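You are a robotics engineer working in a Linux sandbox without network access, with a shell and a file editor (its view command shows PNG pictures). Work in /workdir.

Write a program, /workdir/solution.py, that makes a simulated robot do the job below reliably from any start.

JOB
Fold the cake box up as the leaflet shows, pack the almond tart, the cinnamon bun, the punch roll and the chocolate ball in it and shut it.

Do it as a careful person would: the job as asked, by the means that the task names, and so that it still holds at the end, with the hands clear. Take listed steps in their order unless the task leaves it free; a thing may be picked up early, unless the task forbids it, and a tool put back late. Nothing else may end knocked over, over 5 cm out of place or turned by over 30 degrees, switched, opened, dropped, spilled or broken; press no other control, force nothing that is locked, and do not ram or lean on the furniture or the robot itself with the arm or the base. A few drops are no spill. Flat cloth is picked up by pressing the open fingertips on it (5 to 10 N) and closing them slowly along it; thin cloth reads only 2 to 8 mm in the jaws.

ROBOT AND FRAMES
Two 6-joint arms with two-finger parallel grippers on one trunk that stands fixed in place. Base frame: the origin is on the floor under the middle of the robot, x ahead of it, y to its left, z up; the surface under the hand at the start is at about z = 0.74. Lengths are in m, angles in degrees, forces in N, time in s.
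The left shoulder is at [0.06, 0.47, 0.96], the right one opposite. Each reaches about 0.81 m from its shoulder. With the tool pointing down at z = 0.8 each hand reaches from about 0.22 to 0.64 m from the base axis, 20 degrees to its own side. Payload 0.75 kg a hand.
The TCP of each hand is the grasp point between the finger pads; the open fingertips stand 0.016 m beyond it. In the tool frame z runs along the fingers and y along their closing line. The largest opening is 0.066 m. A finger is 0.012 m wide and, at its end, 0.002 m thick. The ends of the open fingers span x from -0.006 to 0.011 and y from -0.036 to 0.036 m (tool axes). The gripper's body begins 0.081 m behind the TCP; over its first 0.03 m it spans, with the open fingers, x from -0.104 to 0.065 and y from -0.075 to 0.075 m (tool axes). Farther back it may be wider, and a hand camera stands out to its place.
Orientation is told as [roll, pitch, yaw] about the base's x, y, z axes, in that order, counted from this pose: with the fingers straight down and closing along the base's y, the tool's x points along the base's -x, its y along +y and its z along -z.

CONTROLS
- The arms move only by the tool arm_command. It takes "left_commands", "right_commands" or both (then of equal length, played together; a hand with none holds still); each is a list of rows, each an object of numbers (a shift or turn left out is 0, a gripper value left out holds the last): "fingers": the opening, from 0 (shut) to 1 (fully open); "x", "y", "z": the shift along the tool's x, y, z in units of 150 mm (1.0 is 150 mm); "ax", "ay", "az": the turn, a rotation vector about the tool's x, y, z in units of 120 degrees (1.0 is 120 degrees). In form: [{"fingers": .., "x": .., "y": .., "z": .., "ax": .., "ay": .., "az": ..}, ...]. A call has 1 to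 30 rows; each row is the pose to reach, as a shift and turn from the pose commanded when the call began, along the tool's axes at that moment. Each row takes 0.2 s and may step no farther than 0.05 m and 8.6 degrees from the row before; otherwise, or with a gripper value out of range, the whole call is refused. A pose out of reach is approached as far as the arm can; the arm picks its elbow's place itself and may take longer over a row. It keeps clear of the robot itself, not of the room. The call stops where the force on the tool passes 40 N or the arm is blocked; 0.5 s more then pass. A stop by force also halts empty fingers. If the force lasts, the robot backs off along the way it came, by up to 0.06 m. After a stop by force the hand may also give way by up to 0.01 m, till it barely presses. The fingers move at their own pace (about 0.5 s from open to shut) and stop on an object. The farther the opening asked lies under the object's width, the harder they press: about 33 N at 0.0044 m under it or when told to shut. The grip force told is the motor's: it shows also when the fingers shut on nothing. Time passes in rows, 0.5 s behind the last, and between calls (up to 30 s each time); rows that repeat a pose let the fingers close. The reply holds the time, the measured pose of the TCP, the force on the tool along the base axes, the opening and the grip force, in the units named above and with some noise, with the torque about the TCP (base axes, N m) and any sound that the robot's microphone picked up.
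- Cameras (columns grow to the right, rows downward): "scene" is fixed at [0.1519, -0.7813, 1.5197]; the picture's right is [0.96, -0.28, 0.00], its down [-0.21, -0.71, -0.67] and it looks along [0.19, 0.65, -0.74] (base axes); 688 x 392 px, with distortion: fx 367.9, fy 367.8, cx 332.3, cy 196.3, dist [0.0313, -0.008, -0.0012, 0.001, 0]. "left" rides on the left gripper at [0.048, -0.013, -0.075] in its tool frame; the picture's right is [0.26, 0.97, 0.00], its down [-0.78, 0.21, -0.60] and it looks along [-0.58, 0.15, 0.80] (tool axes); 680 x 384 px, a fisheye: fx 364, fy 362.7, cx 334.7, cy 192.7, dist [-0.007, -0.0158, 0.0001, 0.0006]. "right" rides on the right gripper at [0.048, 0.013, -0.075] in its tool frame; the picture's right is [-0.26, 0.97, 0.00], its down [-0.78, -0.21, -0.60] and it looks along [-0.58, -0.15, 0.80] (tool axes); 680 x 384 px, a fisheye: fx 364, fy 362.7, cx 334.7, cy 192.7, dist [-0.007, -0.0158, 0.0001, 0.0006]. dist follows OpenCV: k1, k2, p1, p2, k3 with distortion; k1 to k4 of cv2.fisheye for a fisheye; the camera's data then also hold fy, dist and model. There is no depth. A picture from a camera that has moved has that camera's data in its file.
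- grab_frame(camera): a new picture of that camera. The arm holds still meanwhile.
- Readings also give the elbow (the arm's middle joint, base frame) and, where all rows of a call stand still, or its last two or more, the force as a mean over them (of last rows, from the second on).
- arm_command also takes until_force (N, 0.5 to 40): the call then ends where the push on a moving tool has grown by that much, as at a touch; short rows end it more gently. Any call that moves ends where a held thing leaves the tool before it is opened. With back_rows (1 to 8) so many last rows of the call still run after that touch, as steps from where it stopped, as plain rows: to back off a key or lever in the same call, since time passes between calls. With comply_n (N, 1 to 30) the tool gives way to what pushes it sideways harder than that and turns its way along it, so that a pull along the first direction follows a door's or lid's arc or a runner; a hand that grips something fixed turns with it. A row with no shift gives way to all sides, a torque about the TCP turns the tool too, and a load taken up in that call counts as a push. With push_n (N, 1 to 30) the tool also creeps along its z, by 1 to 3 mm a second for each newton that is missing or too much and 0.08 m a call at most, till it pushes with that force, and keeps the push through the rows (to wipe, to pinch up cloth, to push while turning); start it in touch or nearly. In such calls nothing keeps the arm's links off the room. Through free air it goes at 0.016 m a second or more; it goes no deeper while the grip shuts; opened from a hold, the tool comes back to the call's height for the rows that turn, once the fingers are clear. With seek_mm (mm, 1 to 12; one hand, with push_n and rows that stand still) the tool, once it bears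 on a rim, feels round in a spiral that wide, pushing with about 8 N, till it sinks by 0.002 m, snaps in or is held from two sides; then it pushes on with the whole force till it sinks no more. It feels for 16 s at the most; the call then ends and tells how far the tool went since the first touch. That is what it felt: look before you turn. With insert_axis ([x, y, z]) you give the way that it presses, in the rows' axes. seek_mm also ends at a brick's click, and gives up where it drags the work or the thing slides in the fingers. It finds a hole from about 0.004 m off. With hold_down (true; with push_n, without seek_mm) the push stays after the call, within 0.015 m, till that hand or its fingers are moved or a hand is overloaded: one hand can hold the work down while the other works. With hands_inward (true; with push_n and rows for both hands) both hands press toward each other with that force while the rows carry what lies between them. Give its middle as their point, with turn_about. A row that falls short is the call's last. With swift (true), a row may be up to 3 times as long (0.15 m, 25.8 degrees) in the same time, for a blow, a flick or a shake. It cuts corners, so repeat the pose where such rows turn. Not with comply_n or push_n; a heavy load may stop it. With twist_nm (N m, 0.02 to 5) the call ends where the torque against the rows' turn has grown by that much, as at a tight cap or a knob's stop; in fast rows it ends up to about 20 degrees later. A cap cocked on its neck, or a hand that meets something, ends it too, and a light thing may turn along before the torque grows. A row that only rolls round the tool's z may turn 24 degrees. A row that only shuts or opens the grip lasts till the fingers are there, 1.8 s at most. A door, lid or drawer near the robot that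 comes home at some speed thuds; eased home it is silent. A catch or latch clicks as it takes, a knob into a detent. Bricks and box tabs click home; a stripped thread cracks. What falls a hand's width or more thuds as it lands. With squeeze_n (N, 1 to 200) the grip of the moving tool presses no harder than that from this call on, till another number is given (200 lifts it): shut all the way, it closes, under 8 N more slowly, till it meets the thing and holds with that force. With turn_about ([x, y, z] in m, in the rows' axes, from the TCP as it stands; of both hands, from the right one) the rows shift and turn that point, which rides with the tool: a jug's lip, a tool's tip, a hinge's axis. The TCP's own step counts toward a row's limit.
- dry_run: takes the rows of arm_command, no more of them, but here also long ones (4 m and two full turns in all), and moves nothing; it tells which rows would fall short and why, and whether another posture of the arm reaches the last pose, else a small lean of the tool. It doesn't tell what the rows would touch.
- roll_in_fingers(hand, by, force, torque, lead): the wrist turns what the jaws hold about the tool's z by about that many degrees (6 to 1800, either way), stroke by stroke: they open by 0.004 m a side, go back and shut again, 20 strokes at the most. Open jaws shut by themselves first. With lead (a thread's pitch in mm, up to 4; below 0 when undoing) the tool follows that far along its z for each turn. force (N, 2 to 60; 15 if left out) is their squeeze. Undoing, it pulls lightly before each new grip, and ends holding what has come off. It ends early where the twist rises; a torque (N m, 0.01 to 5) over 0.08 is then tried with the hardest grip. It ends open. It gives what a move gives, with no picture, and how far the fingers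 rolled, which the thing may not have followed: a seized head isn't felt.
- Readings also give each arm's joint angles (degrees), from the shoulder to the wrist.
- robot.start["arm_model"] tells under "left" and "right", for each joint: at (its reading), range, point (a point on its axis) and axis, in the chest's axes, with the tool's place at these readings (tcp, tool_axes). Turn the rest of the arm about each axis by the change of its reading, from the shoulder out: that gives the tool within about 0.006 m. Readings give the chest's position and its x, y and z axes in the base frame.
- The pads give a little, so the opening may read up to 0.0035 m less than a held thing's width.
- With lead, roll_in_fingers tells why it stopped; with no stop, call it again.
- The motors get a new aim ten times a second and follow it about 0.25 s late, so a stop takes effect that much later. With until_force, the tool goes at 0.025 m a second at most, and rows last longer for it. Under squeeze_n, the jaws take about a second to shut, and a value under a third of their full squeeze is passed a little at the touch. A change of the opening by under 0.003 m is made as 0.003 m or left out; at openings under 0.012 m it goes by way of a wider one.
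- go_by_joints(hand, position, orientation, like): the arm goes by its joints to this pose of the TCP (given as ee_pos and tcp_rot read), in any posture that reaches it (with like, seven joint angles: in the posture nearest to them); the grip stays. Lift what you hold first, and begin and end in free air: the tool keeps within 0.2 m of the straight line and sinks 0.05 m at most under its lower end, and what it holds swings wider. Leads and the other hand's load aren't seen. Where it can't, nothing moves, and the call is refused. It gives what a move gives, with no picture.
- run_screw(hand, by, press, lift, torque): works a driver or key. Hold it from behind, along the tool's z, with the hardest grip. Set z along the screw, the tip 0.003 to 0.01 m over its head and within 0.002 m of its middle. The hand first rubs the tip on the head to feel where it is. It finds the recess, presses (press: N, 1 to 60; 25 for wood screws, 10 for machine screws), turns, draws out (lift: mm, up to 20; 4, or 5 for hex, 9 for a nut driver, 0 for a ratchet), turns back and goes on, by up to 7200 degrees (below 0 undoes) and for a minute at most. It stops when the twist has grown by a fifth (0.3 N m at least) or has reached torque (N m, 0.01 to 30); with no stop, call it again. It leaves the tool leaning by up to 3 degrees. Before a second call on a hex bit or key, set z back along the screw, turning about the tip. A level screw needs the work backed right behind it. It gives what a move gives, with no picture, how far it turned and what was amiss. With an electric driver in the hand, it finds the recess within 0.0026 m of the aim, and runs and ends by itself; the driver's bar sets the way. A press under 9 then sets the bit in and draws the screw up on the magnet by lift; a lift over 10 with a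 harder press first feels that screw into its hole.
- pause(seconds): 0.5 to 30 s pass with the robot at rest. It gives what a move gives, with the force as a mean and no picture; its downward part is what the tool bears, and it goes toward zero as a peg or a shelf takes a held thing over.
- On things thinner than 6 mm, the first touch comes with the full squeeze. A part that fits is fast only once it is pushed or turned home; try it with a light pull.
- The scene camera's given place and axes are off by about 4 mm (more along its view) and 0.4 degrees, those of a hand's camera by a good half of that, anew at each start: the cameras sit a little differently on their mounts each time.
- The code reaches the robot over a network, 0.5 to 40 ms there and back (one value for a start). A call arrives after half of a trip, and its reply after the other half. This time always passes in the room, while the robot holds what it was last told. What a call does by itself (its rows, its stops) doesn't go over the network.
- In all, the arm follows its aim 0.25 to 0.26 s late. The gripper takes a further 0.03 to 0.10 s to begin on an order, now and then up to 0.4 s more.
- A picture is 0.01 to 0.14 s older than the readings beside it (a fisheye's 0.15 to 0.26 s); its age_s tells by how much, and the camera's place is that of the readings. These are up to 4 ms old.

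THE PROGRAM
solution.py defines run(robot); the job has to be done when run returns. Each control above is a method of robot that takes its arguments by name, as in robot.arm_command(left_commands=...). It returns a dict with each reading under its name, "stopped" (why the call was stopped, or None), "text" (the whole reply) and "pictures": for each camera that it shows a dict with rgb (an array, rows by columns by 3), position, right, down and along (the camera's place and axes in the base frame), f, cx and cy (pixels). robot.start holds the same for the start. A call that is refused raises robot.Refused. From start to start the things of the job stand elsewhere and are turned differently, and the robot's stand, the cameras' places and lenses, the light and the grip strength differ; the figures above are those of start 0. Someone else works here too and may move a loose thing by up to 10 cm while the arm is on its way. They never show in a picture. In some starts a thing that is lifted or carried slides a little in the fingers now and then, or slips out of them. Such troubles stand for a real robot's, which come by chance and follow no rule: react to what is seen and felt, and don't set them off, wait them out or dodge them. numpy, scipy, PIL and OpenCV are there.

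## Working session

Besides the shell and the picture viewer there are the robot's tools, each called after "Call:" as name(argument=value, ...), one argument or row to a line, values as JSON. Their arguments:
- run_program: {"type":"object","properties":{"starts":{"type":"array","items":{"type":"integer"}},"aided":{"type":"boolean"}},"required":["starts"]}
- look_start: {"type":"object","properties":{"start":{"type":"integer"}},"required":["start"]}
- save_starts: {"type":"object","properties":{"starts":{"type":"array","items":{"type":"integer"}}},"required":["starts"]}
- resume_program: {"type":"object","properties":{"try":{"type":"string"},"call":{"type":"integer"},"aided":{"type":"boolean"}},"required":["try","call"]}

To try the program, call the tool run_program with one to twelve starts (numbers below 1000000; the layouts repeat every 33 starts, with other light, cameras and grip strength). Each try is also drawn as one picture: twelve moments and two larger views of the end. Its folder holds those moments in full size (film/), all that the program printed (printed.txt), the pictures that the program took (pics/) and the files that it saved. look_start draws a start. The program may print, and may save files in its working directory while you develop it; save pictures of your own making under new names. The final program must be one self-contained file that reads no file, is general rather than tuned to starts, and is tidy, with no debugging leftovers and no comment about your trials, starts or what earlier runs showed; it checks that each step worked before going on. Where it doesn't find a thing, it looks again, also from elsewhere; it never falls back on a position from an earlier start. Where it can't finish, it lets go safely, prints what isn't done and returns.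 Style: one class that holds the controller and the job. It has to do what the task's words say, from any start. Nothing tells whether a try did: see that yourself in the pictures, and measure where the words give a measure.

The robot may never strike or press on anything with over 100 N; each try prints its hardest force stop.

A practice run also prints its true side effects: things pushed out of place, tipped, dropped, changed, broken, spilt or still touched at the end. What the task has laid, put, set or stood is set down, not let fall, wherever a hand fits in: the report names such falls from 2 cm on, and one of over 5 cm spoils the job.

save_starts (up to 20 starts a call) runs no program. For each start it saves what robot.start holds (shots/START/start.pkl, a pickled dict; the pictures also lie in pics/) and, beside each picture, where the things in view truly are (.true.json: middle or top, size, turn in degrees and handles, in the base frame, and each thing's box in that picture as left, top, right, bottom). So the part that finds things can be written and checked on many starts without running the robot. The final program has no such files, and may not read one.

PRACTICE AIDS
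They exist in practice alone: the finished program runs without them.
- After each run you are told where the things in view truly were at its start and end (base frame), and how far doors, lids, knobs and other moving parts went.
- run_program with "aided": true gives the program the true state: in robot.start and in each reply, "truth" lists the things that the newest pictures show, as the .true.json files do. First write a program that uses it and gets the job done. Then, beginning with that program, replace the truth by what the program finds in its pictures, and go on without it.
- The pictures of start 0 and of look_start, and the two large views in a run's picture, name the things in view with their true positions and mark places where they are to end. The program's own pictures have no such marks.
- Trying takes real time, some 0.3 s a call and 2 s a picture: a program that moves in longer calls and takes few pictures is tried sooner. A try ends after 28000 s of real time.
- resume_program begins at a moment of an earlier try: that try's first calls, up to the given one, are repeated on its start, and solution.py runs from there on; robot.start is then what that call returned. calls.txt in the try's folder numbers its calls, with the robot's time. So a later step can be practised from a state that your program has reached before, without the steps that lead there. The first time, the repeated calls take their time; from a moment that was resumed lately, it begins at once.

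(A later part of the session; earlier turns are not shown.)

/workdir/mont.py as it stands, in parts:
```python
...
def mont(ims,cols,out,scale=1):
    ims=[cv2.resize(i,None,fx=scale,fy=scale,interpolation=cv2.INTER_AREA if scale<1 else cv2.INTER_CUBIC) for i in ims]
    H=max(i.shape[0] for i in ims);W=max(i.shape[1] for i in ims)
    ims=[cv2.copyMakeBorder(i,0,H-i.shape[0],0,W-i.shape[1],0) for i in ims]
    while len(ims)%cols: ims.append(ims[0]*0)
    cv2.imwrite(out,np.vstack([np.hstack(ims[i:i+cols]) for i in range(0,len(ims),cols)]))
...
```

```bash
cd /workdir && cat job.py
```

```text
from contextlib import suppress
from core import *

# For each flap that is lifted off the table: the creases it turns by, its width, and where along it to work.
FLAPS = {'side+': (['side+'], 52.1, 0), 'side-': (['side-'], 52.1, 0), 'inner': (['top', 'inner'], 53.0, 0),
         'wing+': (['wing+'], 44.0, -15), 'wing-': (['wing-'], 44.0, 15), 'flap': (['flap'], 45.4, 0)}
DEPTH = 15.0  # of a pinch over a panel's edge


def family(name):
    """A panel and all that hang on it."""
    return [name] + [m for n in NAMES if PANELS[n][0] == name for m in family(n)]


def settled(angle):
    """Where a crease springs back to from a fold by this angle."""
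    return max(0.0, 0.57 * (angle - 11))


def arc(start, end, step):
    return np.linspace(start, end, int(abs(end - start) / step) + 2)[1:]


class Job(Core):
    # ---- the box's frame

    def at(self, point):
        R, t = panel_frames(self.x)['floor']
        return t - EZ + R @ np.array(point, float)

    def along(self, direction):
        return turn(EZ, self.x[BOX + 2]) @ np.array(direction, float)

    def angle(self, *creases):
        return sum(self.x[CREASE[name]] for name in creases)

    def grip(self, hand):
        return self.reading[hand + '_gripper_force']

    # ---- looking at the box

    def locate(self, shot, shift=5.0, yaw=2.0, guesses=({},), doubt=4.0):
        """Finds the box in a picture, starting from each guess of some creases' angles."""
        find_edges = self.box_edges(shot)
        self.loosen(shift, yaw)
        x, P, fits = self.x, self.P, []
        for guess in guesses:
            self.x, self.P = x.copy(), P.copy()
            for name, angle in guess.items():
                self.expect(name, angle, doubt)
            prior = self.P.copy()
            free = [BOX, BOX + 1, BOX + 2] + [CREASE[name] for name in guess]
            if len(guesses) > 1:
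                self.fit(shot, find_edges, 5, free)
            fits.append((self.merit, self.x, prior))
        self.scores = [float(f[0]) for f in fits]  # DEV
        _, best, self.P = max(fits, key=lambda fit: fit[0])
        self.x = np.r_[x[:BOX], best[BOX:SHOT], x[SHOT:]]
        share = self.fit(shot, find_edges)
        self.seen(shot, share, guesses[0])  # DEV
        if share < 0.7:
            self.x, self.P = x, P
        return share >= 0.7

    def vantages(self, hand, target, R):
        """Takes the hand to one place after another from which its camera sees the target."""
        for height, spin in ((170, 0), (170, 90), (170, -90), (220, 40), (220, -40), (170, 180), (200, 135), (200, -135)):
            axes = turn(EZ, spin) @ R
            p = np.r_[(target + 0.3 * height * axes[:, 0])[:2], TABLE + height]
            if p[0] > 235 and abs(self.joints_for(hand, *self.leaned(hand, p, axes))[5]) < 170:
                with suppress(Stopped):
                    self.hover(hand, p, axes, height)
                    yield

    def inspect(self, target, R, shift=5.0, yaw=2.0, guesses=({},), doubt=4.0, hand='right'):
        """Finds the box in a picture of a place on it, or failing that from elsewhere."""
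        for k, _ in enumerate(self.vantages(hand, target, R)):
            if self.locate(self.photo(hand), shift * (1 + k), yaw * (1 + k), guesses, doubt):
                return
        raise Trouble('the box is not found')

    # ---- simple moves

    def leaned(self, hand, p, R):
        """The pose, with the tool leaning toward the shoulder as far as is needed to reach it."""
        shoulder = np.array([60, -470 * SIDE[hand], 960])
        for lean in range(0, 50, 3):
            axes = turn(unit(np.cross(p - shoulder, EZ)), lean) @ R
            if np.linalg.norm(p - HAND * axes[:, 2] - shoulder) < 588:
                return p, axes
        raise Trouble('a place is out of reach')

    def hover(self, hand, p, R, height=110.0):
        """Rises clear of the box and goes over a place."""
        p0, R0 = self.tool(hand, self.goal[hand])
        if p0[2] < TABLE + 105 or self.gap[hand] < 66:
            above = self.leaned(hand, np.r_[p0[:2], max(p0[2], TABLE + 110)], R0)
            self.move(hand, [(*above, None), (*above, 66)], speed=40)
        q = self.joints_for(hand, *self.leaned(hand, np.r_[p[:2], TABLE + height], R))
        if abs(q - self.goal[hand]).max() > 0.5:
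            self.jump(hand, q)

    def park(self, hand):
        p0, R0 = self.tool(hand, self.goal.get(hand))
        if hand in self.goal and p0[2] < TABLE + 150:
            self.move(hand, [(*self.leaned(hand, np.r_[p0[:2], TABLE + 160], R0), None)])
        self.jump(hand, solve(hand, np.array([300, -400 * SIDE[hand], 1000.0]), DOWN))

    def upright(self, hand, p, across):
        """Axes of a tool that points down and closes along a direction, with the wrist turned least."""
        choices = [np.c_[np.cross(s * across, -EZ), s * across, -EZ] for s in (1, -1)]
        joints = [self.joints_for(hand, p, R) for R in choices]
        if joints[0] is None:
            raise Trouble('a place is out of reach')
        return choices[int(abs(joints[1][5]) < abs(joints[0][5]))]

    def drag(self, place, tolerance=12.0):
        """Slides the flat blank to (x, y) with the right hand's open fingertips pressed on its floor."""
        hand = 'right'
        for _ in range(5):
            way = np.r_[place - self.x[BOX:BOX + 2], 0]
            if np.linalg.norm(way) < tolerance:
                return
            R = self.upright(hand, self.at([0, 0, 30]), self.along(EY))
            p = self.at([0, 0, 3.4]) - R @ TIP
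            self.hover(hand, p, R)
            self.move(hand, [(p + 22 * EZ, R, 66), (p + 5 * EZ, R, 66)])
            self.move(hand, [(p, R, 66)], speed=3, press=16, wait=1)
            start = self.tool(hand)[0]
            self.move(hand, [(p + way + 5 * unit(way), R, 66)], speed=10, press=16, wait=1)
            p = self.tool(hand)[0]
            self.move(hand, [(p + 6 * EZ, R, 66)], speed=4)
            self.x[BOX:BOX + 2] += (p - start)[:2]
            self.inspect(p, R, 8, 3)
        raise Trouble('the blank does not slide to its place')

    # ---- folding flaps that lie flat

    def crease(self, name):
        """The point on the table under a flap's crease where it is worked, and the way out over the flap."""
        creases, _, offset = FLAPS[name]
        parent, _, axis, _ = PANELS[creases[0]]
        R, t = panel_frames(self.x)[parent]
        point = np.mean([PANELS[c][1] for c in creases], 0) + offset * np.array(axis)
        return np.r_[(t + R @ [*point, 0])[:2], TABLE], unit(np.cross(EZ, R @ [*axis, 0]))

    def straddle(self, hand, origin, out, outer=False):
        """Poses with the fingers closing along `out`: the inner (or outer) fingertip at (u, z), rolled inward."""
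        R0 = self.upright(hand, origin + 60 * EZ, out)
        side = np.sign(R0[:, 1] @ out) * (1 if outer else -1)

        def pose(u, z, roll, span, opening=None):
            rolled = turn(np.cross(out, EZ), roll) @ R0
            tip = origin + u * out + z * EZ
            return tip - rolled @ (TIP + [0, side * span / 2, 0]), rolled, span if opening is None else opening
        return pose

    def stance(self, name):
        """Poses with one fingertip `inset` behind a flap's crease and the other beyond the flap."""
        pose = self.straddle('right', *self.crease(name))
        return lambda inset, z, *rest: pose(-inset, z + 3.4, *rest)

    def softness(self, hand):
        """How far a newton lifts the tool."""
        q = self.goal[hand]
        return chain(hand, q + servo_error(hand, q, 1)[0] - servo_error(hand, q)[0])[0][2] - chain(hand, q)[0][2]

    def bear_down(self, hand, pose, force):
        """Comes down onto a pose and presses there until the arm reads this force."""
        self.move(hand, [pose], speed=3, press=0.8 * force, wait=1)
        for _ in range(3):
            missing = force - self.reading[hand + '_contact_force'][2]
            if abs(missing) < 2.5:
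                break
            self.move(hand, [pose], press=min(self.press[hand] + 1.2 * missing, 55), steady=True, wait=1)

    def push(self, hand, pose, force, tolerance=1.5):
        """Goes to a pose against a springy load of about this force, pressing more or less until it is there."""
        self.move(hand, [pose], speed=6, spin=4, jaws=4, press=force, wait=1)
        for _ in range(3):
            high = self.tool(hand)[0][2] - pose[0][2]
            if abs(high) < tolerance or self.press[hand] > force + 12:
                return
            self.move(hand, [pose], press=self.press[hand] + np.clip(high / self.softness(hand), -5, 5), steady=True, wait=1)

    def set_tips(self, pose, inset, span, force, drop):
        """Sets the inner fingertip on the card and the outer one `drop` lower; returns the roll for that."""
        asked = 0.7 * drop
        roll = -np.degrees(asked / span)
        self.move('right', [pose(inset, 25, roll, span), pose(inset, 4, roll, span)])
        self.trim('right')
        self.bear_down('right', pose(inset, 0, roll, span), force)
        for _ in range(3):
            tilt = self.tool('right')[1][2, 1] * np.sign(pose(inset, 0, -10, span)[1][2, 1])
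            missing = drop - tilt * self.opening('right')
            if missing < 0.25 or asked > drop + 0.6:
                break
            asked += missing + 0.1
            roll = -np.degrees(asked / span)
            self.pressed(pose(inset, 0, roll, span), wait=1)
        return roll

    def pressed(self, pose, force=None, **options):
        """Moves the right hand on while it presses, easing or adding to the press toward a force."""
        missing = 0 if force is None else np.clip(force - self.reading['right_contact_force'][2], -14, 3)
        self.move('right', [pose], press=self.press['right'] + missing, steady=True, **options)

    def take_off(self, hand, opening):
        """Eases the press, opens the fingers about the lower one and draws them away along their length."""
        for _ in range(3):
            p, R = self.tool(hand)
            p = p + 3 * EZ + R[:, 1] * np.clip(R[2, 1] / 0.4, -1, 1) * max(opening - self.opening(hand), 0) / 2
            with suppress(Stopped):
                away = self.leaned(hand, p + 25 * EZ - 50 * R[:, 2], R)
                return self.move(hand, [(p, R, opening), (p, R, opening), (*away, opening)])
        raise Trouble('a hand is stuck')

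    def straighten(self, hand):
        """Opens the fingers and turns the hand upright, both about the lower fingertip, and then lifts it."""
        for _ in range(3):
            p, R = self.tool(hand)
            low = -np.clip(R[2, 1] / 0.15, -1, 1)
            tip = p + R @ (TIP + [0, low * self.opening(hand) / 2, 0]) + 4 * EZ
            upright = turn(0.8 * np.degrees(np.cross(R[:, 2], -EZ))) @ R
            poses = [(tip + rise * EZ - axes @ (TIP + [0, low * 33, 0]), axes, 66)
                     for rise, axes in ((0, R), (0, R), (3, upright), (60, upright))]
            with suppress(Stopped):
                return self.move(hand, poses[:3] + [(*self.leaned(hand, *poses[3][:2]), 66)])
        raise Trouble('a hand is stuck')

    def follow_tips(self, name):
        """Takes the crease to lie just beyond the inner fingertip, which drags the blank a little."""
        p, R = self.tool('right')
        crease, out = self.crease(name)
        tip = min((p + R @ (TIP + [0, s * self.opening('right') / 2, 0]) - crease) @ out for s in (1, -1))
        self.x[BOX:BOX + 2] += np.clip(tip + 6, -8, 8) * out[:2]

    def roll_up(self, pose, inset, span, squeeze):
        """Rolls the hand about its inner fingertip, so that the outer one lifts the edge that it bears on."""
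        for roll, force in ((14, 24), (26, 23), (36, 22), (45, 22)):
            if roll > 20 and self.grip('right') < 5:
                squeeze -= 3.1
            self.pressed(pose(inset, 0, roll, span - roll / 15, squeeze), force, spin=4)
            self.note('rolled', name=self.doing)  # DEV

    def roll_back(self, pose, inset):
        self.pressed(pose(inset, 0, 44, self.opening('right') + 5), 12, jaws=8)
        self.pressed(pose(inset, 0, 40, 66), jaws=7)
        self.pressed(pose(inset, 0, 12, 66), 10)

    def prise(self, name, attempt):
        """Lifts a flat flap: its edge is squeezed toward a fingertip behind the crease, and the hand rolls."""
        width, inset = FLAPS[name][1], 7.5
        self.hover('right', *self.stance(name)(inset, 0, 0, 55)[:2], 70)
        self.locate(self.photo('right'), 1, 0.3)
        pose = self.stance(name)
        roll = self.set_tips(pose, inset, width + inset + 4, 27, (1.6, 2.0, 1.2)[attempt % 3])
        self.note('down', name=name)  # DEV
        span, squeeze = width + inset - 1.5, width + inset - 3.5
        for _ in range(3):
            self.pressed(pose(inset, 0, roll, span, squeeze), wait=1)
            self.note('squeeze', name=name)  # DEV
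            if self.grip('right') > 6:
                break
            squeeze -= 3.1
        self.roll_up(pose, inset, span, squeeze)
        self.roll_back(pose, inset)

    def lever(self, name):
        """Folds a flap whose edge stands off the table: closes on it as far as it gives way, then rolls."""
        creases, width, _ = FLAPS[name]
        pose, inset, angle = self.stance(name), 5 + 4 * len(creases), self.angle(*creases)
        self.hover('right', *pose(inset, 0, 0, 55)[:2])
        span = width * np.cos(np.radians(angle)) + inset
        self.set_tips(pose, inset, min(66, span + 6), 24, 0)
        self.note('down', name=name)  # DEV
        span += 1
        while span > 0.66 * width + inset and self.grip('right') < 5:
            span -= 3.2
            self.pressed(pose(inset, 0, 0, span + 0.5, span), wait=1)
            self.note('closed', name=name)  # DEV
        if self.grip('right') >= 5:
            self.roll_up(pose, inset, self.opening('right'), span)
            return self.roll_back(pose, inset)
        self.pressed(pose(inset, 0, 0, inset + 3), jaws=3.5, wait=1)
        self.note('slid', name=name)  # DEV
        # The lid's flap is folded no farther than it has to be, since its spring holds the lid shut.
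        for roll, force in ((16, 22), (3, 19)) if name == 'flap' else ((22, 22), (45, 19), (3, 19)):
            self.pressed(pose(inset, 0, roll, inset + 3 - roll / 15), force)
            self.note('rolled', name=name)  # DEV
        self.pressed(pose(inset, 0, 0, 45), jaws=10)

    def lift_flap(self, name):
        creases, width, _ = FLAPS[name]
        self.doing = name  # DEV
        angles, failed = [self.angle(*creases)], 0
        for _ in range(10):
            guesses = [{crease: angle / len(creases) for crease in creases} for angle in angles]
            self.inspect(*self.stance(name)(7, 0, 0, 55)[:2], guesses=guesses, doubt=6 / len(creases))
            angle, angles = self.angle(*creases), range(0, 73, 12)
            if angle > (43 if name == 'flap' else 52):
                return
            with suppress(Stopped):
                if angle < 9:
                    failed += 1
                    self.prise(name, failed - 1)
                else:
                    self.lever(name)
            self.follow_tips(name)
            self.straighten('right')
        raise Trouble(f'the {name} does not come up')

    # ---- folding flaps that stand

    def held(self, hand, name, spot, toward, end, offset=0.0, signs=(1, -1)):
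        """Poses of a hand that pinches a panel at a spot, with its fingers along `toward`.

        Their share runs from 0, the box as it is, to 1, with the entries of the state that `end` gives as (from, to).
        """
        x, z = self.x.copy(), np.r_[toward, 0.0]

        def grasp(sign):
            def pose(share, back=0.0, opening=0.0, lift=0.0, lag=0.0):
                for i, (first, last) in end.items():
                    x[i] = first + share * (last - first)
                R, t = panel_frames(x)[name]
                # With lag the hand turns back about the outer fingertip, and opens to leave the edge room.
                axes = R @ turn([*PANELS[name][2], 0], -lag) @ np.c_[np.cross(sign * EZ, z), sign * EZ, z]
                gap = lag and 4 + 23 * np.sin(np.radians(lag))
                tip = t + R @ (np.r_[spot, -1 if lag else offset] - back * z) + lift * EZ
                return tip - axes @ (TIP - [0, sign * gap / 2, 0]), axes, opening + gap
            return pose

        def twist(pose):
            joints = [self.joints_for(hand, *pose(share)[:2]) for share in np.linspace(0, 1, 8)]
            return np.inf if any(q is None for q in joints) else abs(np.unwrap([q[5] for q in joints], period=360)).max()
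        best = min(map(grasp, signs), key=twist)
        if twist(best) > 172:
            raise Trouble('a place is out of reach')
        return best

    def pinch(self, hand, pose, gap):
        self.hover(hand, *pose(0, 60)[:2])
        self.move(hand, [pose(0, 40, gap), pose(0, 0, gap)])
        self.trim(hand, 1.5, 2)
        self.move(hand, [pose(0)], wait=2, squeeze_n=200)
        self.note('pinched', hand)  # DEV
        if not 0.35 < self.opening(hand) < 9:
            raise Stopped('the fingers have not got the card')

    def bend(self, name, spot, toward, start, most, gap, deepest=None, tilt=0.0):
        """Pinches a standing panel and turns it past upright, so that it springs back to about upright.

        Where the table stops the hand, the outer fingertip alone presses the panel on to `deepest`.
        A tilt presses the box's far edge on the table, which keeps the box from turning along.
        Returns whether the fingers had the panel.
        """
        turned = self.held('right', name, spot, toward, {CREASE[name]: (start, most)})
        corner, tilted, press, done = self.at([*PANELS[name][1], 0]), turn(self.along(EX), tilt), 0 if tilt else 3, False

        def pose(angle, **options):
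            p, R, opening = turned((angle - start) / (most - start), **options)
            return corner + tilted @ (p - corner) + 0.5 * abs(tilt) * EZ, tilted @ R, opening
        with suppress(Stopped):
            self.pinch('right', turned, gap)
            self.move('right', [pose(angle) for angle in [start, *arc(start, most, 6.2)]], spin=7, press=press)
            self.note('bent')  # DEV
            if deepest:
                slack = [pose(most + 4, lag=12), pose(most + 14, lag=35), pose(deepest - 7, lag=deepest - 108)]
                self.move('right', slack[:1], press=12, jaws=3.1)
                self.note('slack')  # DEV
                self.move('right', slack[1:], speed=6, spin=5, press=12, jaws=3.1)
                self.note('lagged')  # DEV
                self.push('right', pose(deepest, lag=deepest - 100), 12)
                self.note(f'flat {self.press["right"]:.0f}')  # DEV
                self.move('right', slack[::-1], speed=6, spin=5, press=10, jaws=3.1)
                self.move('right', [pose(most - 3)], press=press, wait=1)
                self.note('again')  # DEV
            rest = settled(deepest or most)
            self.move('right', [*map(pose, arc(most - 3, rest, 6.2)), turned((rest - start) / (most - start))], spin=7, press=press)
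            done = True
        self.take_off('right', 24)
        return done

    def fold_wall(self, name, deepest=160, least=82):
        """Folds a side, a wing or the lid's flap up from flat."""
        _, point, axis, _ = PANELS[name]
        out = np.array([-axis[1], axis[0]])
        spot = point + FLAPS[name][2] * np.array(axis) + (FLAPS[name][1] - DEPTH) * out
        self.lift_flap(name)
        for attempt in range(4):
            self.bend(name, spot, -out, max(self.angle(name), 77), 135, 44, deepest + 3 * attempt)
            guesses = [{name: angle, **dict.fromkeys(family(name)[1:], ears)} for angle, ears in ((87, -25), (72, 0))]
            self.inspect(*self.stance(name)(7, 0, 0, 55)[:2], guesses=guesses, doubt=8)
            if self.angle(name) > least:
                return
        raise Trouble(f'the {name} does not stay up')

    def fold_ear(self, name):
        """Turns an ear or heel of a standing side inward."""
        sx, sy = np.sign(PANELS[name][1])
        angles, bent = (-35, -10), False
        for _ in range(5):
            p = self.at([75 * sx, 90 * sy, 0])
            R = self.upright('right', p + 100 * EZ, self.along([0.8 * sy, 0.6 * sx, 0]))
            self.inspect(p, R, 8, 4, [{name: angle} for angle in angles], 10)
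            if bent and self.angle(name) > 66:
                return
            start = max(self.angle(name), -15)
            bent = self.bend(name, (119.5 * sx, 120 * sy), (-sx, 0), start, 162, 50, tilt=3 * sy)
            angles = (80, 60, 35) if bent else (80, 55, 25, -10, -35)
        raise Trouble(f'the {name} does not stay in')

    def carry(self, place, name='side-'):
        """Takes the box to (x, y, yaw): the right hand by a standing side, or the left by the locked front."""
        origin = self.x[BOX:BOX + 3].copy()
        place = np.r_[place[:2], origin[2] + wrap(place[2] - origin[2])]
        end = {BOX + i: (origin[i], place[i]) for i in range(3)}
        if name == 'front':
            hand, pose = 'left', self.held('left', name, (0, -124), (0, 1), end, offset=2.3)
        else:
            s, stands = np.sign(PANELS[name][1][0]), np.clip(self.angle(name), 82, 89)
            hand, pose = 'right', self.held('right', name, (119 * s, 0), (-s, 0), {**end, CREASE[name]: (stands, stands)})
        with suppress(Stopped):
            self.pinch(hand, pose, 30)
            self.move(hand, [pose(share, lift=3) for share in np.linspace(0, 1, 4)] + [pose(1)], speed=15, spin=4, wait=1)
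            self.x[BOX:BOX + 3] = place
            self.note('carried', hand)  # DEV
        self.take_off(hand, 24)
        if hand == 'left':
            self.park(hand)
        self.survey()

    def survey(self, **options):
        p = self.at([0, 70, 0])
        self.inspect(p, self.upright('right', p + 100 * EZ, self.along(EY)), **options)

    # ---- the front wall

    def hold_floor(self, hand, lean):
        """Presses the box's floor with one hand, which leans to its own side to leave room for the other."""
        s = SIDE[hand]
        R = turn(self.along(EX), -s * lean) @ np.c_[self.along(-s * EY), self.along(-s * EX), -EZ]
        p = self.at([0, 22 * s, 5]) - R @ TIP
        self.hover(hand, p, R, 130)
        self.move(hand, [(p + 20 * EZ, R, 66), (p + 5 * EZ, R, 66)])
        self.bear_down(hand, (p, R, 66), 20)

    def raise_front(self):
        """Lifts the front wall by the inner wall, which leaves both of them standing off the table."""
        fold = self.angle('top', 'inner')
        end = {CREASE['front']: (self.angle('front'), 80), CREASE['top']: (fold / 2, 6), CREASE['inner']: (fold / 2, 6)}
        pose = self.held('left', 'inner', (0, -176), (0, 1), end)
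        self.pinch('left', pose, 36)
        self.move('left', [pose(share) for share in arc(0, 1, 0.1)], wait=1)
        self.note('raised', 'left')  # DEV
        self.move('left', [pose(share) for share in arc(1, 0.5, 0.1)])
        self.take_off('left', 30)
        self.note('off', 'left')  # DEV

    def roll_front(self):
        """One fingertip rolls the inner wall over the ears and down, while the other backs the front wall."""
        origin, out, x = self.at([0, -87.1, 0]), self.along(-EY), self.x.copy()
        straddle = self.straddle('left', origin, out)

        def pose(front, fold, depth, back=0.0, shut=False):
            x[[CREASE['front'], CREASE['top'], CREASE['inner']]] = front, fold / 2, fold / 2
            R, t = panel_frames(x)['inner']
            tip = t + R @ [0, -143.9 - depth, -1 - back] - origin
            lean = min(48, 180 - front - fold / 2)
            slope, wall = np.radians([lean, front])
            span = ((tip[2] - 1) * np.cos(wall) - tip @ out * np.sin(wall) + 2.5) / np.sin(wall + slope)
            span = max(span, 36) if front < 70 else span
            return straddle(tip @ out, tip[2], -lean, span, 0 if shut else span)
        start = self.angle('front'), self.angle('top', 'inner'), 21
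        self.hover('left', *pose(*start, 25)[:2], 130)
        self.move('left', [pose(*start, 25)])
        for step in (start, (60, 60, 22), (80, 66, 23), (88, 76, 24), (89, 100, 26), (89, 125, 28), (89, 150, 28), (89, 165, 23), (90, 178, 17)):
            self.push('left', pose(*step), 0 if step[1] > 160 or step[1] < 70 else 3)
            self.note(f'sleeve {step[1]:.0f} press {self.press["left"]:.0f}', 'left')  # DEV
        self.move('left', [pose(90, 180, 15, shut=True)], wait=2, squeeze_n=18)
        self.note('shut', 'left')  # DEV
        for depth, force in ((17, 12), (19, 20), (21, 26), (23, 30)):
            self.move('left', [pose(90, 180, depth, shut=True)], wait=1, press=force)
            self.note('down', 'left')  # DEV
        self.take_off('left', 30)
        self.note('off', 'left')  # DEV

    # ---- the lid

    def raise_lid(self):
        """Lifts the lid by a wing until the back wall is upright, and lets it sink back to where it stays."""
        self.hold_floor('left', 28)
        self.note('held', 'left')  # DEV
        end = {CREASE['back']: (self.angle('back'), 92)}
        pose = self.held('right', 'wing-', (-109, 232), unit([1, -1]), end, signs=(-1,))
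        self.pinch('right', pose, 30)
        for half in (arc(0, 0.5, 0.07), arc(0.5, 1, 0.07)):
            self.move('right', [pose(share) for share in half], wait=1)
            self.note('raised')  # DEV
        self.move('right', [pose(share) for share in arc(1, 0.5, 0.07)], wait=1)
        self.note('lowered')  # DEV
        self.take_off('right', 30)
        self.take_off('left', 66)
        self.note('off')  # DEV

    def hold_rim(self):
        """Presses on the front wall near its corner with the shut left fingers."""
        R = turn(EZ, 18) @ turn(self.along(EX), 42) @ np.c_[self.along(EY), self.along(EX), -EZ]
        p = self.at([75, -84, 57]) - R @ TIP
        self.hover('left', p, R, 150)
        self.move('left', [(p + 20 * EZ, R, 0), (p + 5 * EZ, R, 0)])
        self.trim('left')
        self.bear_down('left', (p, R, 0), 12)
        self.note('rim', 'left')  # DEV

    def shut_lid(self):
        """The right hand forks the lid's end: one finger pushes the lid over, the other tucks the flap in."""
        x, origin, back = self.x.copy(), self.at([-25, 0, 0]), self.along(EY)
        straddle = self.straddle('right', origin, back, outer=True)

        def spot(name, y):
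            R, t = panel_frames(x)[name]
            point = t + R @ [0, y, -1] - origin
            return np.array([point @ back, point[2]])

        def push(wall, lid, reach=21, roll=0.0, span=66):
            x[[CREASE['back'], CREASE['lid']]] = wall, lid
            if wall + lid >= 90:
                return straddle(*spot('lid', 307 - reach), roll, span)
            lean = np.clip(0.7 * (70 - wall - lid), 0, 35)
            return straddle(*(spot('lid', 307) - (reach + lean / 4) * turn(EZ, lean)[1::-1, 0]), -lean, span)

        def tuck(lid, flap, reach, touch):
            x[[CREASE['back'], CREASE['lid'], CREASE['flap']]] = 86, lid, flap
            tip = spot('lid', 307 - reach)
            across = tip - spot('flap', 307 + touch)
            return straddle(*tip, np.degrees(np.arctan2(across[1], across[0])), np.linalg.norm(across))
        wall, lid, flap = self.angle('back'), self.angle('lid'), self.angle('flap')
        p, R, _ = push(wall, lid)
        p = p + 12 * unit(back - R[:, 2] * (R[:, 2] @ back))
        self.hover('right', p - 90 * R[:, 2], R, p[2] - TABLE + 90)
        self.move('right', [(p, R, 66)])
        self.note('forked')  # DEV
        for first, last in ((wall, 50), (50, 90)):
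            self.move('right', [push(angle, lid) for angle in arc(first, last, 6)], speed=15, wait=1)
            self.note('upright')  # DEV
        for first, last in ((lid, 30), (30, 50), (50, 69)):
            self.move('right', [push(90, angle, 26 - angle / 12) for angle in arc(first, last, 5)], speed=10, wait=1)
            self.note(f'lid {last}')  # DEV
        self.move('right', [push(88, 71, 20, span=50)], jaws=4)
        self.note('over')  # DEV
        for share in arc(0, 1, 0.26):
            self.move('right', [tuck(73, flap + share * (102 - flap), 20 + 15 * share, 34 - 9 * share)], speed=4, spin=4, jaws=3.1, wait=1)
            self.note('tucking')  # DEV
        self.trim('right')
        self.note('tucked')  # DEV
        self.move('right', [tuck(82, 101, 35, 24)], speed=3, wait=1)
        self.note('entered')  # DEV
        self.move('right', [push(86, 83, 33, 10)], speed=4, spin=4, jaws=7, wait=1)
        self.note('freed')  # DEV
        self.take_off('left', 0)
        for lid, force in ((89, 3), (94, 8)):
            self.move('right', [push(86, lid, 31)], speed=5, spin=4, press=force, wait=1)
            self.note(f'home {lid}')  # DEV
        self.take_off('right', 66)
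        self.note('off')  # DEV
```

```bash
cd /workdir && cat dev.py; cat solution.py; grep checkpoint runs/057_start28/printed.txt
```

```text
from job import *
import pickle,os,glob,time
np.set_printoptions(precision=1,suppress=True,linewidth=220)
TN={'front':'front wall','top':'wall top','inner':'inner wall','back':'back wall','lid':'lid','flap':'lid flap','side+':'right side','side-':'left side','ear+':'right front ear','ear-':'left front ear','heel+':'right back ear','heel-':'left back ear','wing+':'right lid wing','wing-':'left lid wing'}
class Dev(Job):
    def T(s): return {t['name']:t for t in getattr(s,'reply',s.reading).get('truth',[])}
    def true_angles(s):
        T=s.T();return {k:T['cake box '+v]['now'] for k,v in TN.items() if 'cake box '+v in T}
    def true_x(s):
        T=s.T();x=s.x.copy()
        for k,v in s.true_angles().items(): x[CREASE[k]]=v
        F=panel_frames(np.r_[np.zeros(BOX+3),x[BOX+3:]]);a=[];b=[]
        PV={'side+':(83.5,0),'side-':(-83.5,0),'front':(0,-87.1),'back':(0,87.1),'lid':(0,139.3),'top':(0,-139.2),'flap':(0,307)}
        for k,v in PV.items():
            t=T.get('cake box '+TN[k])
            if k in('lid','flap') and 'cake box back wall' not in T and abs(x[CREASE['flap']])>5: continue
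            if t: R,o=F[k];a.append((R@[*v,0]+o)[:2]);b.append(1000*np.array(t['pivot'][:2]))
        if 'cake box' in T: a.append([0,0]);b.append(1000*np.array(T['cake box']['centre'][:2]))
        if len(a)<2: return x
        a=np.array(a)@[1,1j];b=np.array(b)@[1,1j]
        r=((b-b.mean())*np.conj(a-a.mean())).sum();r/=abs(r);o=b.mean()-r*a.mean()
        x[BOX:BOX+3]=[o.real,o.imag,x[BOX+2]+wrap(np.degrees(np.angle(r))-x[BOX+2])];return x
    def watch(s,tag=''):
        s.photo('scene');s.note('watch '+tag)
    def track(s): s.x=s.true_x()
    def note(s,tag,hand='right',name=None):
        x=s.true_x();p,Rt=s.tool(hand);op=s.opening(hand);r=s.reading;a=s.true_angles();F=np.array(r[hand+'_contact_force'])
        tips=[p+Rt@(TIP+[0,k*op/2,0]) for k in (1,-1)];extra=[l for l in r['text'].split('\n') if not l.startswith(('left','right','chest','time','stop'))]
        if name in FLAPS:
            cr=FLAPS[name][0];parent,_,ax,_=PANELS[cr[0]];R,t=panel_frames(x)[parent];c=t+R@[*np.mean([PANELS[k][1] for k in cr],0),0];u=unit(np.cross(EZ,R@[*ax,0.]))
            tips=sorted([(round(float((v-c)@u),1),round(float(v[2]-TABLE),1)) for v in tips])
            print(f'[{s.calls}] {name} {tag}: in {tips[0]} out {tips[1]} op {op:.1f} g {s.grip(hand)} F {F@u:.0f},{F[2]:.0f} |',*[a.get(n) for n in (['front']+cr if name=='inner' else cr)],*extra)
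        else:
            R,t=panel_frames(x)['floor'];b=s.T().get('cake box',{})
            print(f'[{s.calls}] {tag}: tips',*[(v-t)@R+EZ for v in tips],f'op {op:.1f} g {s.grip(hand)} F',np.round(F@R),'| box',x[BOX:BOX+3],b.get('tilt',''),' '.join(f'{k} {v:.0f}' for k,v in a.items() if (k in name if name else abs(v)>2 and k not in getattr(s,'quiet',()))),*extra)
    def seen(s,shot,share,creases=()):
        x=s.true_x();a=s.true_angles()
        print(f'[{s.calls}] see {shot["name"]} {share:.2f} box',s.x[BOX:BOX+3],'err',(s.x-x)[BOX:BOX+3],{k:(round(s.angle(k)),round(a.get(k,-99))) for k in CREASE if k in creases or abs(s.angle(k)-a.get(k,s.angle(k)))>3},s.scores if len(getattr(s,'scores',[]))>1 else '')
        s.draw(shot)
    def draw(s,shot,tag=''):
        im=(255*(shot['rgb'][...,::-1]/255.)**0.8).astype(np.uint8);im=cv2.resize(im,None,fx=2,fy=2,interpolation=cv2.INTER_CUBIC)
        here,n,off,found=s.debug
        for u,v,o,f in zip(here,n,off,found):
            cv2.circle(im,tuple(np.int32(u*2+.5)),3,(0,200,0) if f and abs(o)<1.5 else (0,0,255) if f else (255,0,0),-1)
        cv2.putText(im,str(s.calls),(5,40),0,1.4,(0,255,0),3)
        cv2.imwrite(f'fit_{s.calls:04d}{tag}.jpg',im)
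    def photo(s,name):
        shot=super().photo(name);pickle.dump((shot,s.x.copy(),s.P.copy(),s.true_x(),s.T()),open(f'shot_{s.calls:04d}.pkl','wb'));return shot
    def save(s,tag=''):
        d={k:v for k,v in s.__dict__.items() if k not in('robot',)};pickle.dump(d,open(f'state_{s.calls}.pkl','wb'));print('checkpoint',tag,s.calls,'t',s.reading['time'])
    def load(s,run,call):
        d=pickle.load(open(glob.glob(f'/workdir/runs/{run:03d}_*/state_{call}.pkl')[0],'rb'));s.__dict__.update(d)
        if len(s.x)==58:
            s.x=np.insert(s.x,52,0.);s.x[SHOT:]=0;P=np.zeros((59,59));P[:52,:52]=s.P[:52,:52];P[52,52]=1e-4;P[53:,53:]=np.eye(6);s.P=P
    def start(s):
        b=s.T()['cake box'];s.x[BOX:BOX+3]=[b['centre'][0]*1000,b['centre'][1]*1000,b['yaw']%360]
        for h in HANDS: s.park(h)
        sh=s.photo('scene');s.seen(sh,s.fit_box(sh))
        for h in ('right','left'):
            for k,(Y,z,yaw,tilt) in enumerate([(40,200,0,(0,10)),(-30,130,-50,(15,0)),(-80,110,50,(-15,-10)),(60,150,100,(0,-20)),(-100,120,-95,(0,0)),(0,120,0,(10,25))] if h=='right' else [(-230,200,90,(-15,0)),(-200,130,40,(-25,0)),(-200,110,-10,(-30,-10)),(-230,130,130,(-10,0)),(-170,120,-60,(-35,0))]):
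                R=turn([tilt[0],tilt[1],0])@turn(EZ,yaw)@DOWN;q=s.joints_for(h,s.at([10 if h=='right' else 60,Y,z]),R)
                if q is None or q[1]>66 or abs(q[5])>170: print('skip',k);continue
                s.jump(h,q);sh=s.photo(h)
                if k<2: a=s.fit_fingers(sh)
                s.seen(sh,s.fit_box(sh))
            print(s.x[ARM[h]:ARM[h]+15]);s.park(h)
import sys;sys.path.insert(0,'/workdir')
from dev import *
class D(Dev):
    def note(s,tag,*a,**k):
        if tag.split()[0] in('rim','tucking','tucked','entered','freed','home','off'): s.call('grab_frame',camera='scene')
        super().note(tag,*a,**k)
def run(robot):
    s=D(robot);s.load(52,514);s.quiet=('front','ear+','ear-','heel+','heel-','inner','top')
    try:
        s.lift_flap('flap');s.save()
        s.fold_wall('wing+',166);s.save()
        s.carry(np.array([395,-55,160.]));s.save()
        s.fold_wall('wing-',166);s.save()
        s.park('right');s.carry(np.array([345,-135,180.]),'front');s.save()
        s.raise_lid();s.park('left');s.save()
        s.expect('back',20,4);s.expect('lid',-2,2)
        s.survey();s.hover('right',np.array([340,-400,0.]),DOWN,200)
        s.hold_rim();s.save()
        s.shut_lid();s.park('left');s.park('right');s.call('pause',seconds=5);s.watch();s.call('pause',seconds=20);s.watch();s.save()
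    except Trouble as e: print('TROUBLE',e)
checkpoint  648 t 807.0
checkpoint  782 t 976.8
checkpoint  791 t 990.4
checkpoint  923 t 1182.2
checkpoint  937 t 1201.4
checkpoint  955 t 1230.0
checkpoint  970 t 1246.0
checkpoint  1009 t 1316.8
```

```bash
cd /workdir && awk -F'[][]' '$2>=920' runs/057_start28/printed.txt | cut -c1-260; ls runs/057_start28 runs/057_start28/film; ls runs/057_start28/pics | tail -20; cat mont.py
```

```text
[923] see right 0.99 box [377.2 -43.6 154.8] err [-0.4 -0.5 -0.2] {'wing-': (87, 88)} [172.8, 156.8]
[930] pinched: tips [  0.6 -88.8  36.2] [  0.6 -83.1  36.6] op 5.7 g 29.2 F [-1. -0.  0.] | box [377.  -40.8 154.9] 2 back -3 flap 51 side+ 91 side- 91 wing- 88
[931] carried: tips [ -0.2 -89.3  36.3] [ -0.3 -83.6  36.6] op 5.7 g 29.3 F [  7. -13.   2.] | box [ 343.1 -132.4  179.8] 2 back -3 flap 51 side+ 91 side- 91 wing+ 87
[937] see right 0.94 box [ 341.4 -133.   180. ] err [-1.7 -0.3  0.1] {'inner': (90, 94)} 
[942] held: tips [ 37.  -21.3   6.6] [-28.9 -20.7   6.6] op 65.9 g 0.1 F [-2.  2. 22.] | box [ 343.2 -132.8  179.9] 0 side+ 91 side- 91 wing+ 87
[947] pinched: tips [-81.7 231.7  29.9] [-80.9 231.7  29.9] op 0.8 g 29.1 F [-5.  1. -0.] | box [ 342.6 -132.7  179.7] 0 flap 51 side+ 91 side- 91 wing- 89
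[948] raised: tips [-80.5 168.6 124.2] [-79.7 168.5 124.2] op 0.8 g 28.9 F [ 7.  4. -1.] | box [ 342.6 -132.7  179.7] 0 lid 8 flap 51 side+ 89 side- 89 wing- 88
[949] raised: tips [-81.8  56.5 146.7] [-81.   56.5 146.7] op 0.8 g 28.8 F [ 8. 11.  1.] | box [ 342.6 -132.8  179.7] 0 back 86 lid 9 flap 51 side+ 89 side- 89 wing- 88
[950] lowered: tips [-81.2 168.  124.9] [-80.4 167.9 125. ] op 0.8 g 29.0 F [-5. -1.  1.] | box [ 342.6 -132.7  179.7] 0 lid 8 flap 51 side+ 89 side- 89 wing- 88
[953] off: tips [-97.8 166.8 202.1] [-67.8 166.2 202.6] op 30.0 g 0.0 F [-0.  0. -3.] | box [ 342.6 -132.7  179.7] 0 back 18 side+ 89 side- 89 wing- 88
[959] see right 0.93 box [ 341.4 -133.1  179.7] err [-1.3 -0.6 -0. ] {'top': (85, 81), 'inner': (90, 98)} 
[970] rim: tips [ 75.7 -86.1  56.9] [ 75.7 -86.1  56.9] op 0.0 g 22.9 F [ 2. -4. 14.] | box [ 342.8 -133.1  179.9] 0 flap 51 side+ 89 wing+ 87 wing- 88
[972] forked: tips [-22.1 239.   68. ] [-22.1 292.9  30.1] op 65.9 g 0.2 F [-1.  1.  3.] | box [ 342.6 -132.9  179.7] 0 back 18 flap 51 side+ 89 wing+ 87 wing- 88
[973] upright: tips [-23.  164.5 159.2] [-22.5 227.9 141.2] op 65.9 g 0.1 F [-1.  1. -4.] | box [ 342.9 -133.   179.8] 0 back 40 lid 10 flap 51 side+ 89 wing+ 87 wing- 88
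[974] upright: tips [-24.8  29.7 199.4] [-24.1  95.6 199.7] op 65.9 g 0.1 F [ 5.  6. -1.] | box [ 343.2 -132.9  180.1] 0 lid 13 flap 51 side+ 89 wing+ 87 wing- 88
[975] lid 30: tips [-25.5 -47.5 178.5] [-25.   18.4 178.9] op 65.9 g 0.8 F [ 5.  7. -1.] | box [ 343.3 -133.   180.1] 0 lid 28 flap 51 side+ 89 side- 89 wing+ 87 wing- 88
[976] lid 50: tips [-25.4 -88.5 147.3] [-24.8 -22.6 147.5] op 65.9 g 0.3 F [6. 9. 0.] | box [ 343.5 -132.9  179.8] 0 lid 49 flap 51 side+ 89 side- 89 wing+ 87 wing- 88
[977] lid 69: tips [ -25.3 -114.1  108.1] [-24.6 -48.2 108.4] op 65.9 g 0.1 F [ 6. 10.  2.] | box [ 343.7 -132.9  179.9] 0 lid 68 flap 50 side+ 89 side- 89 wing+ 87 wing- 88
[978] over: tips [-27.3 -91.3 106.6] [-21.2 -41.2 106.7] op 50.5 g 0.1 F [-7. -9. -2.] | box [ 349.9 -128.1  187. ] 0 lid 68 flap 50 side+ 89 side- 89 wing+ 87 wing- 88
[980] tucking: tips [-27.9 -92.6  94.9] [-22.5 -43.9 107.6] op 50.5 g 0.0 F [8. 9. 0.] | box [ 348.1 -137.   185.4] 0 lid 71 flap 52 side+ 89 side- 89 wing+ 87 wing- 88
[982] tucking: tips [-28.1 -93.9  91.1] [-24.  -49.9 105.4] op 46.4 g 0.4 F [ 7. 10.  0.] | box [ 347.  -144.6  184.5] 0 lid 72 flap 52 side+ 89 side- 89 wing+ 88 wing- 88
[984] tucking: tips [-28.3 -95.   88.1] [-24.9 -54.2 102.8] op 43.5 g 0.0 F [ 0. -0.  2.] | box [ 344.8 -154.   184. ] 0 lid 73 flap 52 side+ 89 side- 89 wing+ 88 wing- 88
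[986] tucking: tips [-28.1 -95.5  89.4] [-25.8 -57.2 102.4] op 40.5 g 0.4 F [ -7. -12.  -2.] | box [ 343.1 -158.9  183.4] 0 lid 73 flap 52 side+ 89 side- 89 wing+ 88 wing- 88
[991] tucked: tips [-29.8 -98.6  89. ] [-27.8 -60.3 102.2] op 40.5 g 0.4 F [-1. -2. -4.] | box [ 341.7 -163.3  183.1] 0 lid 73 flap 52 side+ 89 side- 89 wing+ 88 wing- 88
[993] entered: tips [ -33.3 -102.4   64.2] [-30.7 -66.1  82.1] op 40.5 g 0.5 F [ 8. 12.  0.] | box [ 341.8 -163.1  183.3] 0 lid 80 flap 52 side+ 89 side- 89 wing+ 88 wing- 88
[995] freed: tips [ -33.8 -132.1   68.6] [-29.4 -67.3  80.1] op 65.9 g 0.0 F [ -8. -11.  -2.] | box [ 341.8 -161.1  183.6] 0 lid 80 flap 51 side+ 89 side- 89 wing+ 88 wing- 88
[998] home 89: tips [ -32.9 -135.3   63. ] [-28.1 -69.6  63.6] op 65.9 g 0.1 F [-6. -9. -2.] | box [ 342.2 -160.2  183.9] 0 lid 86 flap 46 side+ 89 side- 89 wing+ 88 wing- 88
[1000] home 94: tips [ -33.1 -135.5   57. ] [-28.5 -69.8  57. ] op 65.9 g 0.1 F [-0. -1. 12.] | box [ 342.2 -160.2  183.9] 0 lid 89 flap -8 side+ 89 side- 89 wing+ 88 wing- 88
[1002] off: tips [ -33.8 -135.8  135.3] [-29.2 -70.1 135.2] op 65.9 g 0.0 F [ 0. -1. -4.] | box [ 342.3 -160.   184.1] 0 lid 68 flap 10 side+ 89 side- 89 wing+ 88 wing- 88
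[1007] watch : tips [ 29.8 179.4 243.7] [ 21.5 244.8 244.6] op 65.9 g 0.1 F [-5. -3.  0.] | box [ 341.4 -192.7  174.5] 0 back 40 lid 44 flap 10 side+ 89 side- 89 wing+ 88 wing- 88
[1009] watch : tips [ 29.8 179.4 243.7] [ 21.5 244.8 244.6] op 65.9 g 0.1 F [-5. -4.  1.] | box [ 341.4 -192.7  174.5] 0 back 40 lid 44 flap 10 side+ 89 side- 89 wing+ 88 wing- 88
runs/057_start28:
calls.txt
film
film.png
fit_0517.jpg
fit_0520.jpg
fit_0541.jpg
fit_0563.jpg
fit_0585.jpg
fit_0607.jpg
fit_0629.jpg
fit_0648.jpg
fit_0651.jpg
fit_0654.jpg
fit_0676.jpg
fit_0698.jpg
fit_0725.jpg
fit_0748.jpg
fit_0765.jpg
fit_0782.jpg
fit_0791.jpg
fit_0794.jpg
fit_0797.jpg
fit_0818.jpg
fit_0840.jpg
fit_0862.jpg
fit_0884.jpg
fit_0905.jpg
fit_0923.jpg
fit_0937.jpg
fit_0959.jpg
pics
printed.txt
shot_0517.pkl
shot_0520.pkl
shot_0541.pkl
shot_0563.pkl
shot_0585.pkl
shot_0607.pkl
shot_0629.pkl
shot_0648.pkl
shot_0651.pkl
shot_0654.pkl
shot_0676.pkl
shot_0698.pkl
shot_0725.pkl
shot_0748.pkl
shot_0765.pkl
shot_0782.pkl
shot_0791.pkl
shot_0794.pkl
shot_0797.pkl
shot_0818.pkl
shot_0840.pkl
shot_0862.pkl
shot_0884.pkl
shot_0905.pkl
shot_0923.pkl
shot_0937.pkl
shot_0959.pkl
shot_1007.pkl
shot_1009.pkl
solution.py
state_1009.pkl
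state_648.pkl
state_782.pkl
state_791.pkl
state_923.pkl
state_937.pkl
state_955.pkl
state_970.pkl

runs/057_start28/film:
00_642s.png
01_713s.png
02_834s.png
03_927s.png
04_1086s.png
05_1205s.png
06_1267s.png
07_1270s.png
08_1277s.png
09_1282s.png
10_1296s.png
11_1317s.png
854_right.json
854_right.png
863_right.json
863_right.png
866_right.json
866_right.png
869_right.json
869_right.png
890_right.json
890_right.png
913_right.json
913_right.png
936_right.json
936_right.png
958_right.json
958_right.png
980_right.json
980_right.png
998_right.json
998_right.png
import cv2,glob,sys,numpy as np,os
def mont(ims,cols,out,scale=1):
    ims=[cv2.resize(i,None,fx=scale,fy=scale,interpolation=cv2.INTER_AREA if scale<1 else cv2.INTER_CUBIC) for i in ims]
    H=max(i.shape[0] for i in ims);W=max(i.shape[1] for i in ims)
    ims=[cv2.copyMakeBorder(i,0,H-i.shape[0],0,W-i.shape[1],0) for i in ims]
    while len(ims)%cols: ims.append(ims[0]*0)
    cv2.imwrite(out,np.vstack([np.hstack(ims[i:i+cols]) for i in range(0,len(ims),cols)]))
if __name__=='__main__':
    # mont.py RUN pattern|fit cols scale [slice]
    run=glob.glob(f'runs/{int(sys.argv[1]):03d}_*')[0]; pat=sys.argv[2] if len(sys.argv)>2 else ''
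    f=sorted(glob.glob(f'{run}/fit_*.jpg')) if pat=='fit' else [x for x in sorted(glob.glob(f'{run}/pics/*{pat}*.png'),key=lambda x:int(os.path.basename(x).split('_')[0])) if '/000_' not in x]
    if len(sys.argv)>5: f=eval('f['+sys.argv[5]+']') if ':' in sys.argv[5] else [x for x in f if any(int(k)==int(os.path.basename(x).replace('fit_','')[:4].split('_')[0]) for k in sys.argv[5].split(','))]
    ims=[]
    for x in f:
        i=cv2.imread(x)
        if pat!='fit': i=(255*(i/255.)**0.75).astype(np.uint8); cv2.putText(i,os.path.basename(x)[:-4],(5,20),0,0.7,(0,255,0),2)
        ims.append(i)
    mont(ims,int(sys.argv[3]) if len(sys.argv)>3 else 3,'v/a.png',float(sys.argv[4]) if len(sys.argv)>4 else 1)
```

```bash
cd /workdir && ls runs/057_start28/pics | sort -n | grep png | tail -22 | tr '\n' ' '; python3 - <<'E'
import cv2,numpy as np,glob
from mont import mont
f=sorted(glob.glob('runs/057_start28/film/*.png'))[6:12]
ims=[cv2.imread(x) for x in f];print([i.shape for i in ims])
mont(ims,2,'v/a.png',1.0)
E
```

```text
890_right.png 913_right.png 936_right.png 958_right.png 980_right.png 998_right.png 1012_right.png 1029_scene.png 1035_right.png 1046_scene.png 1056_scene.png 1058_scene.png 1060_scene.png 1062_scene.png 1067_scene.png 1069_scene.png 1071_scene.png 1074_scene.png 1076_scene.png 1078_scene.png 1083_scene.png 1085_scene.png [(400, 640, 3), (400, 640, 3), (400, 640, 3), (400, 640, 3), (400, 640, 3), (400, 640, 3)]
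```

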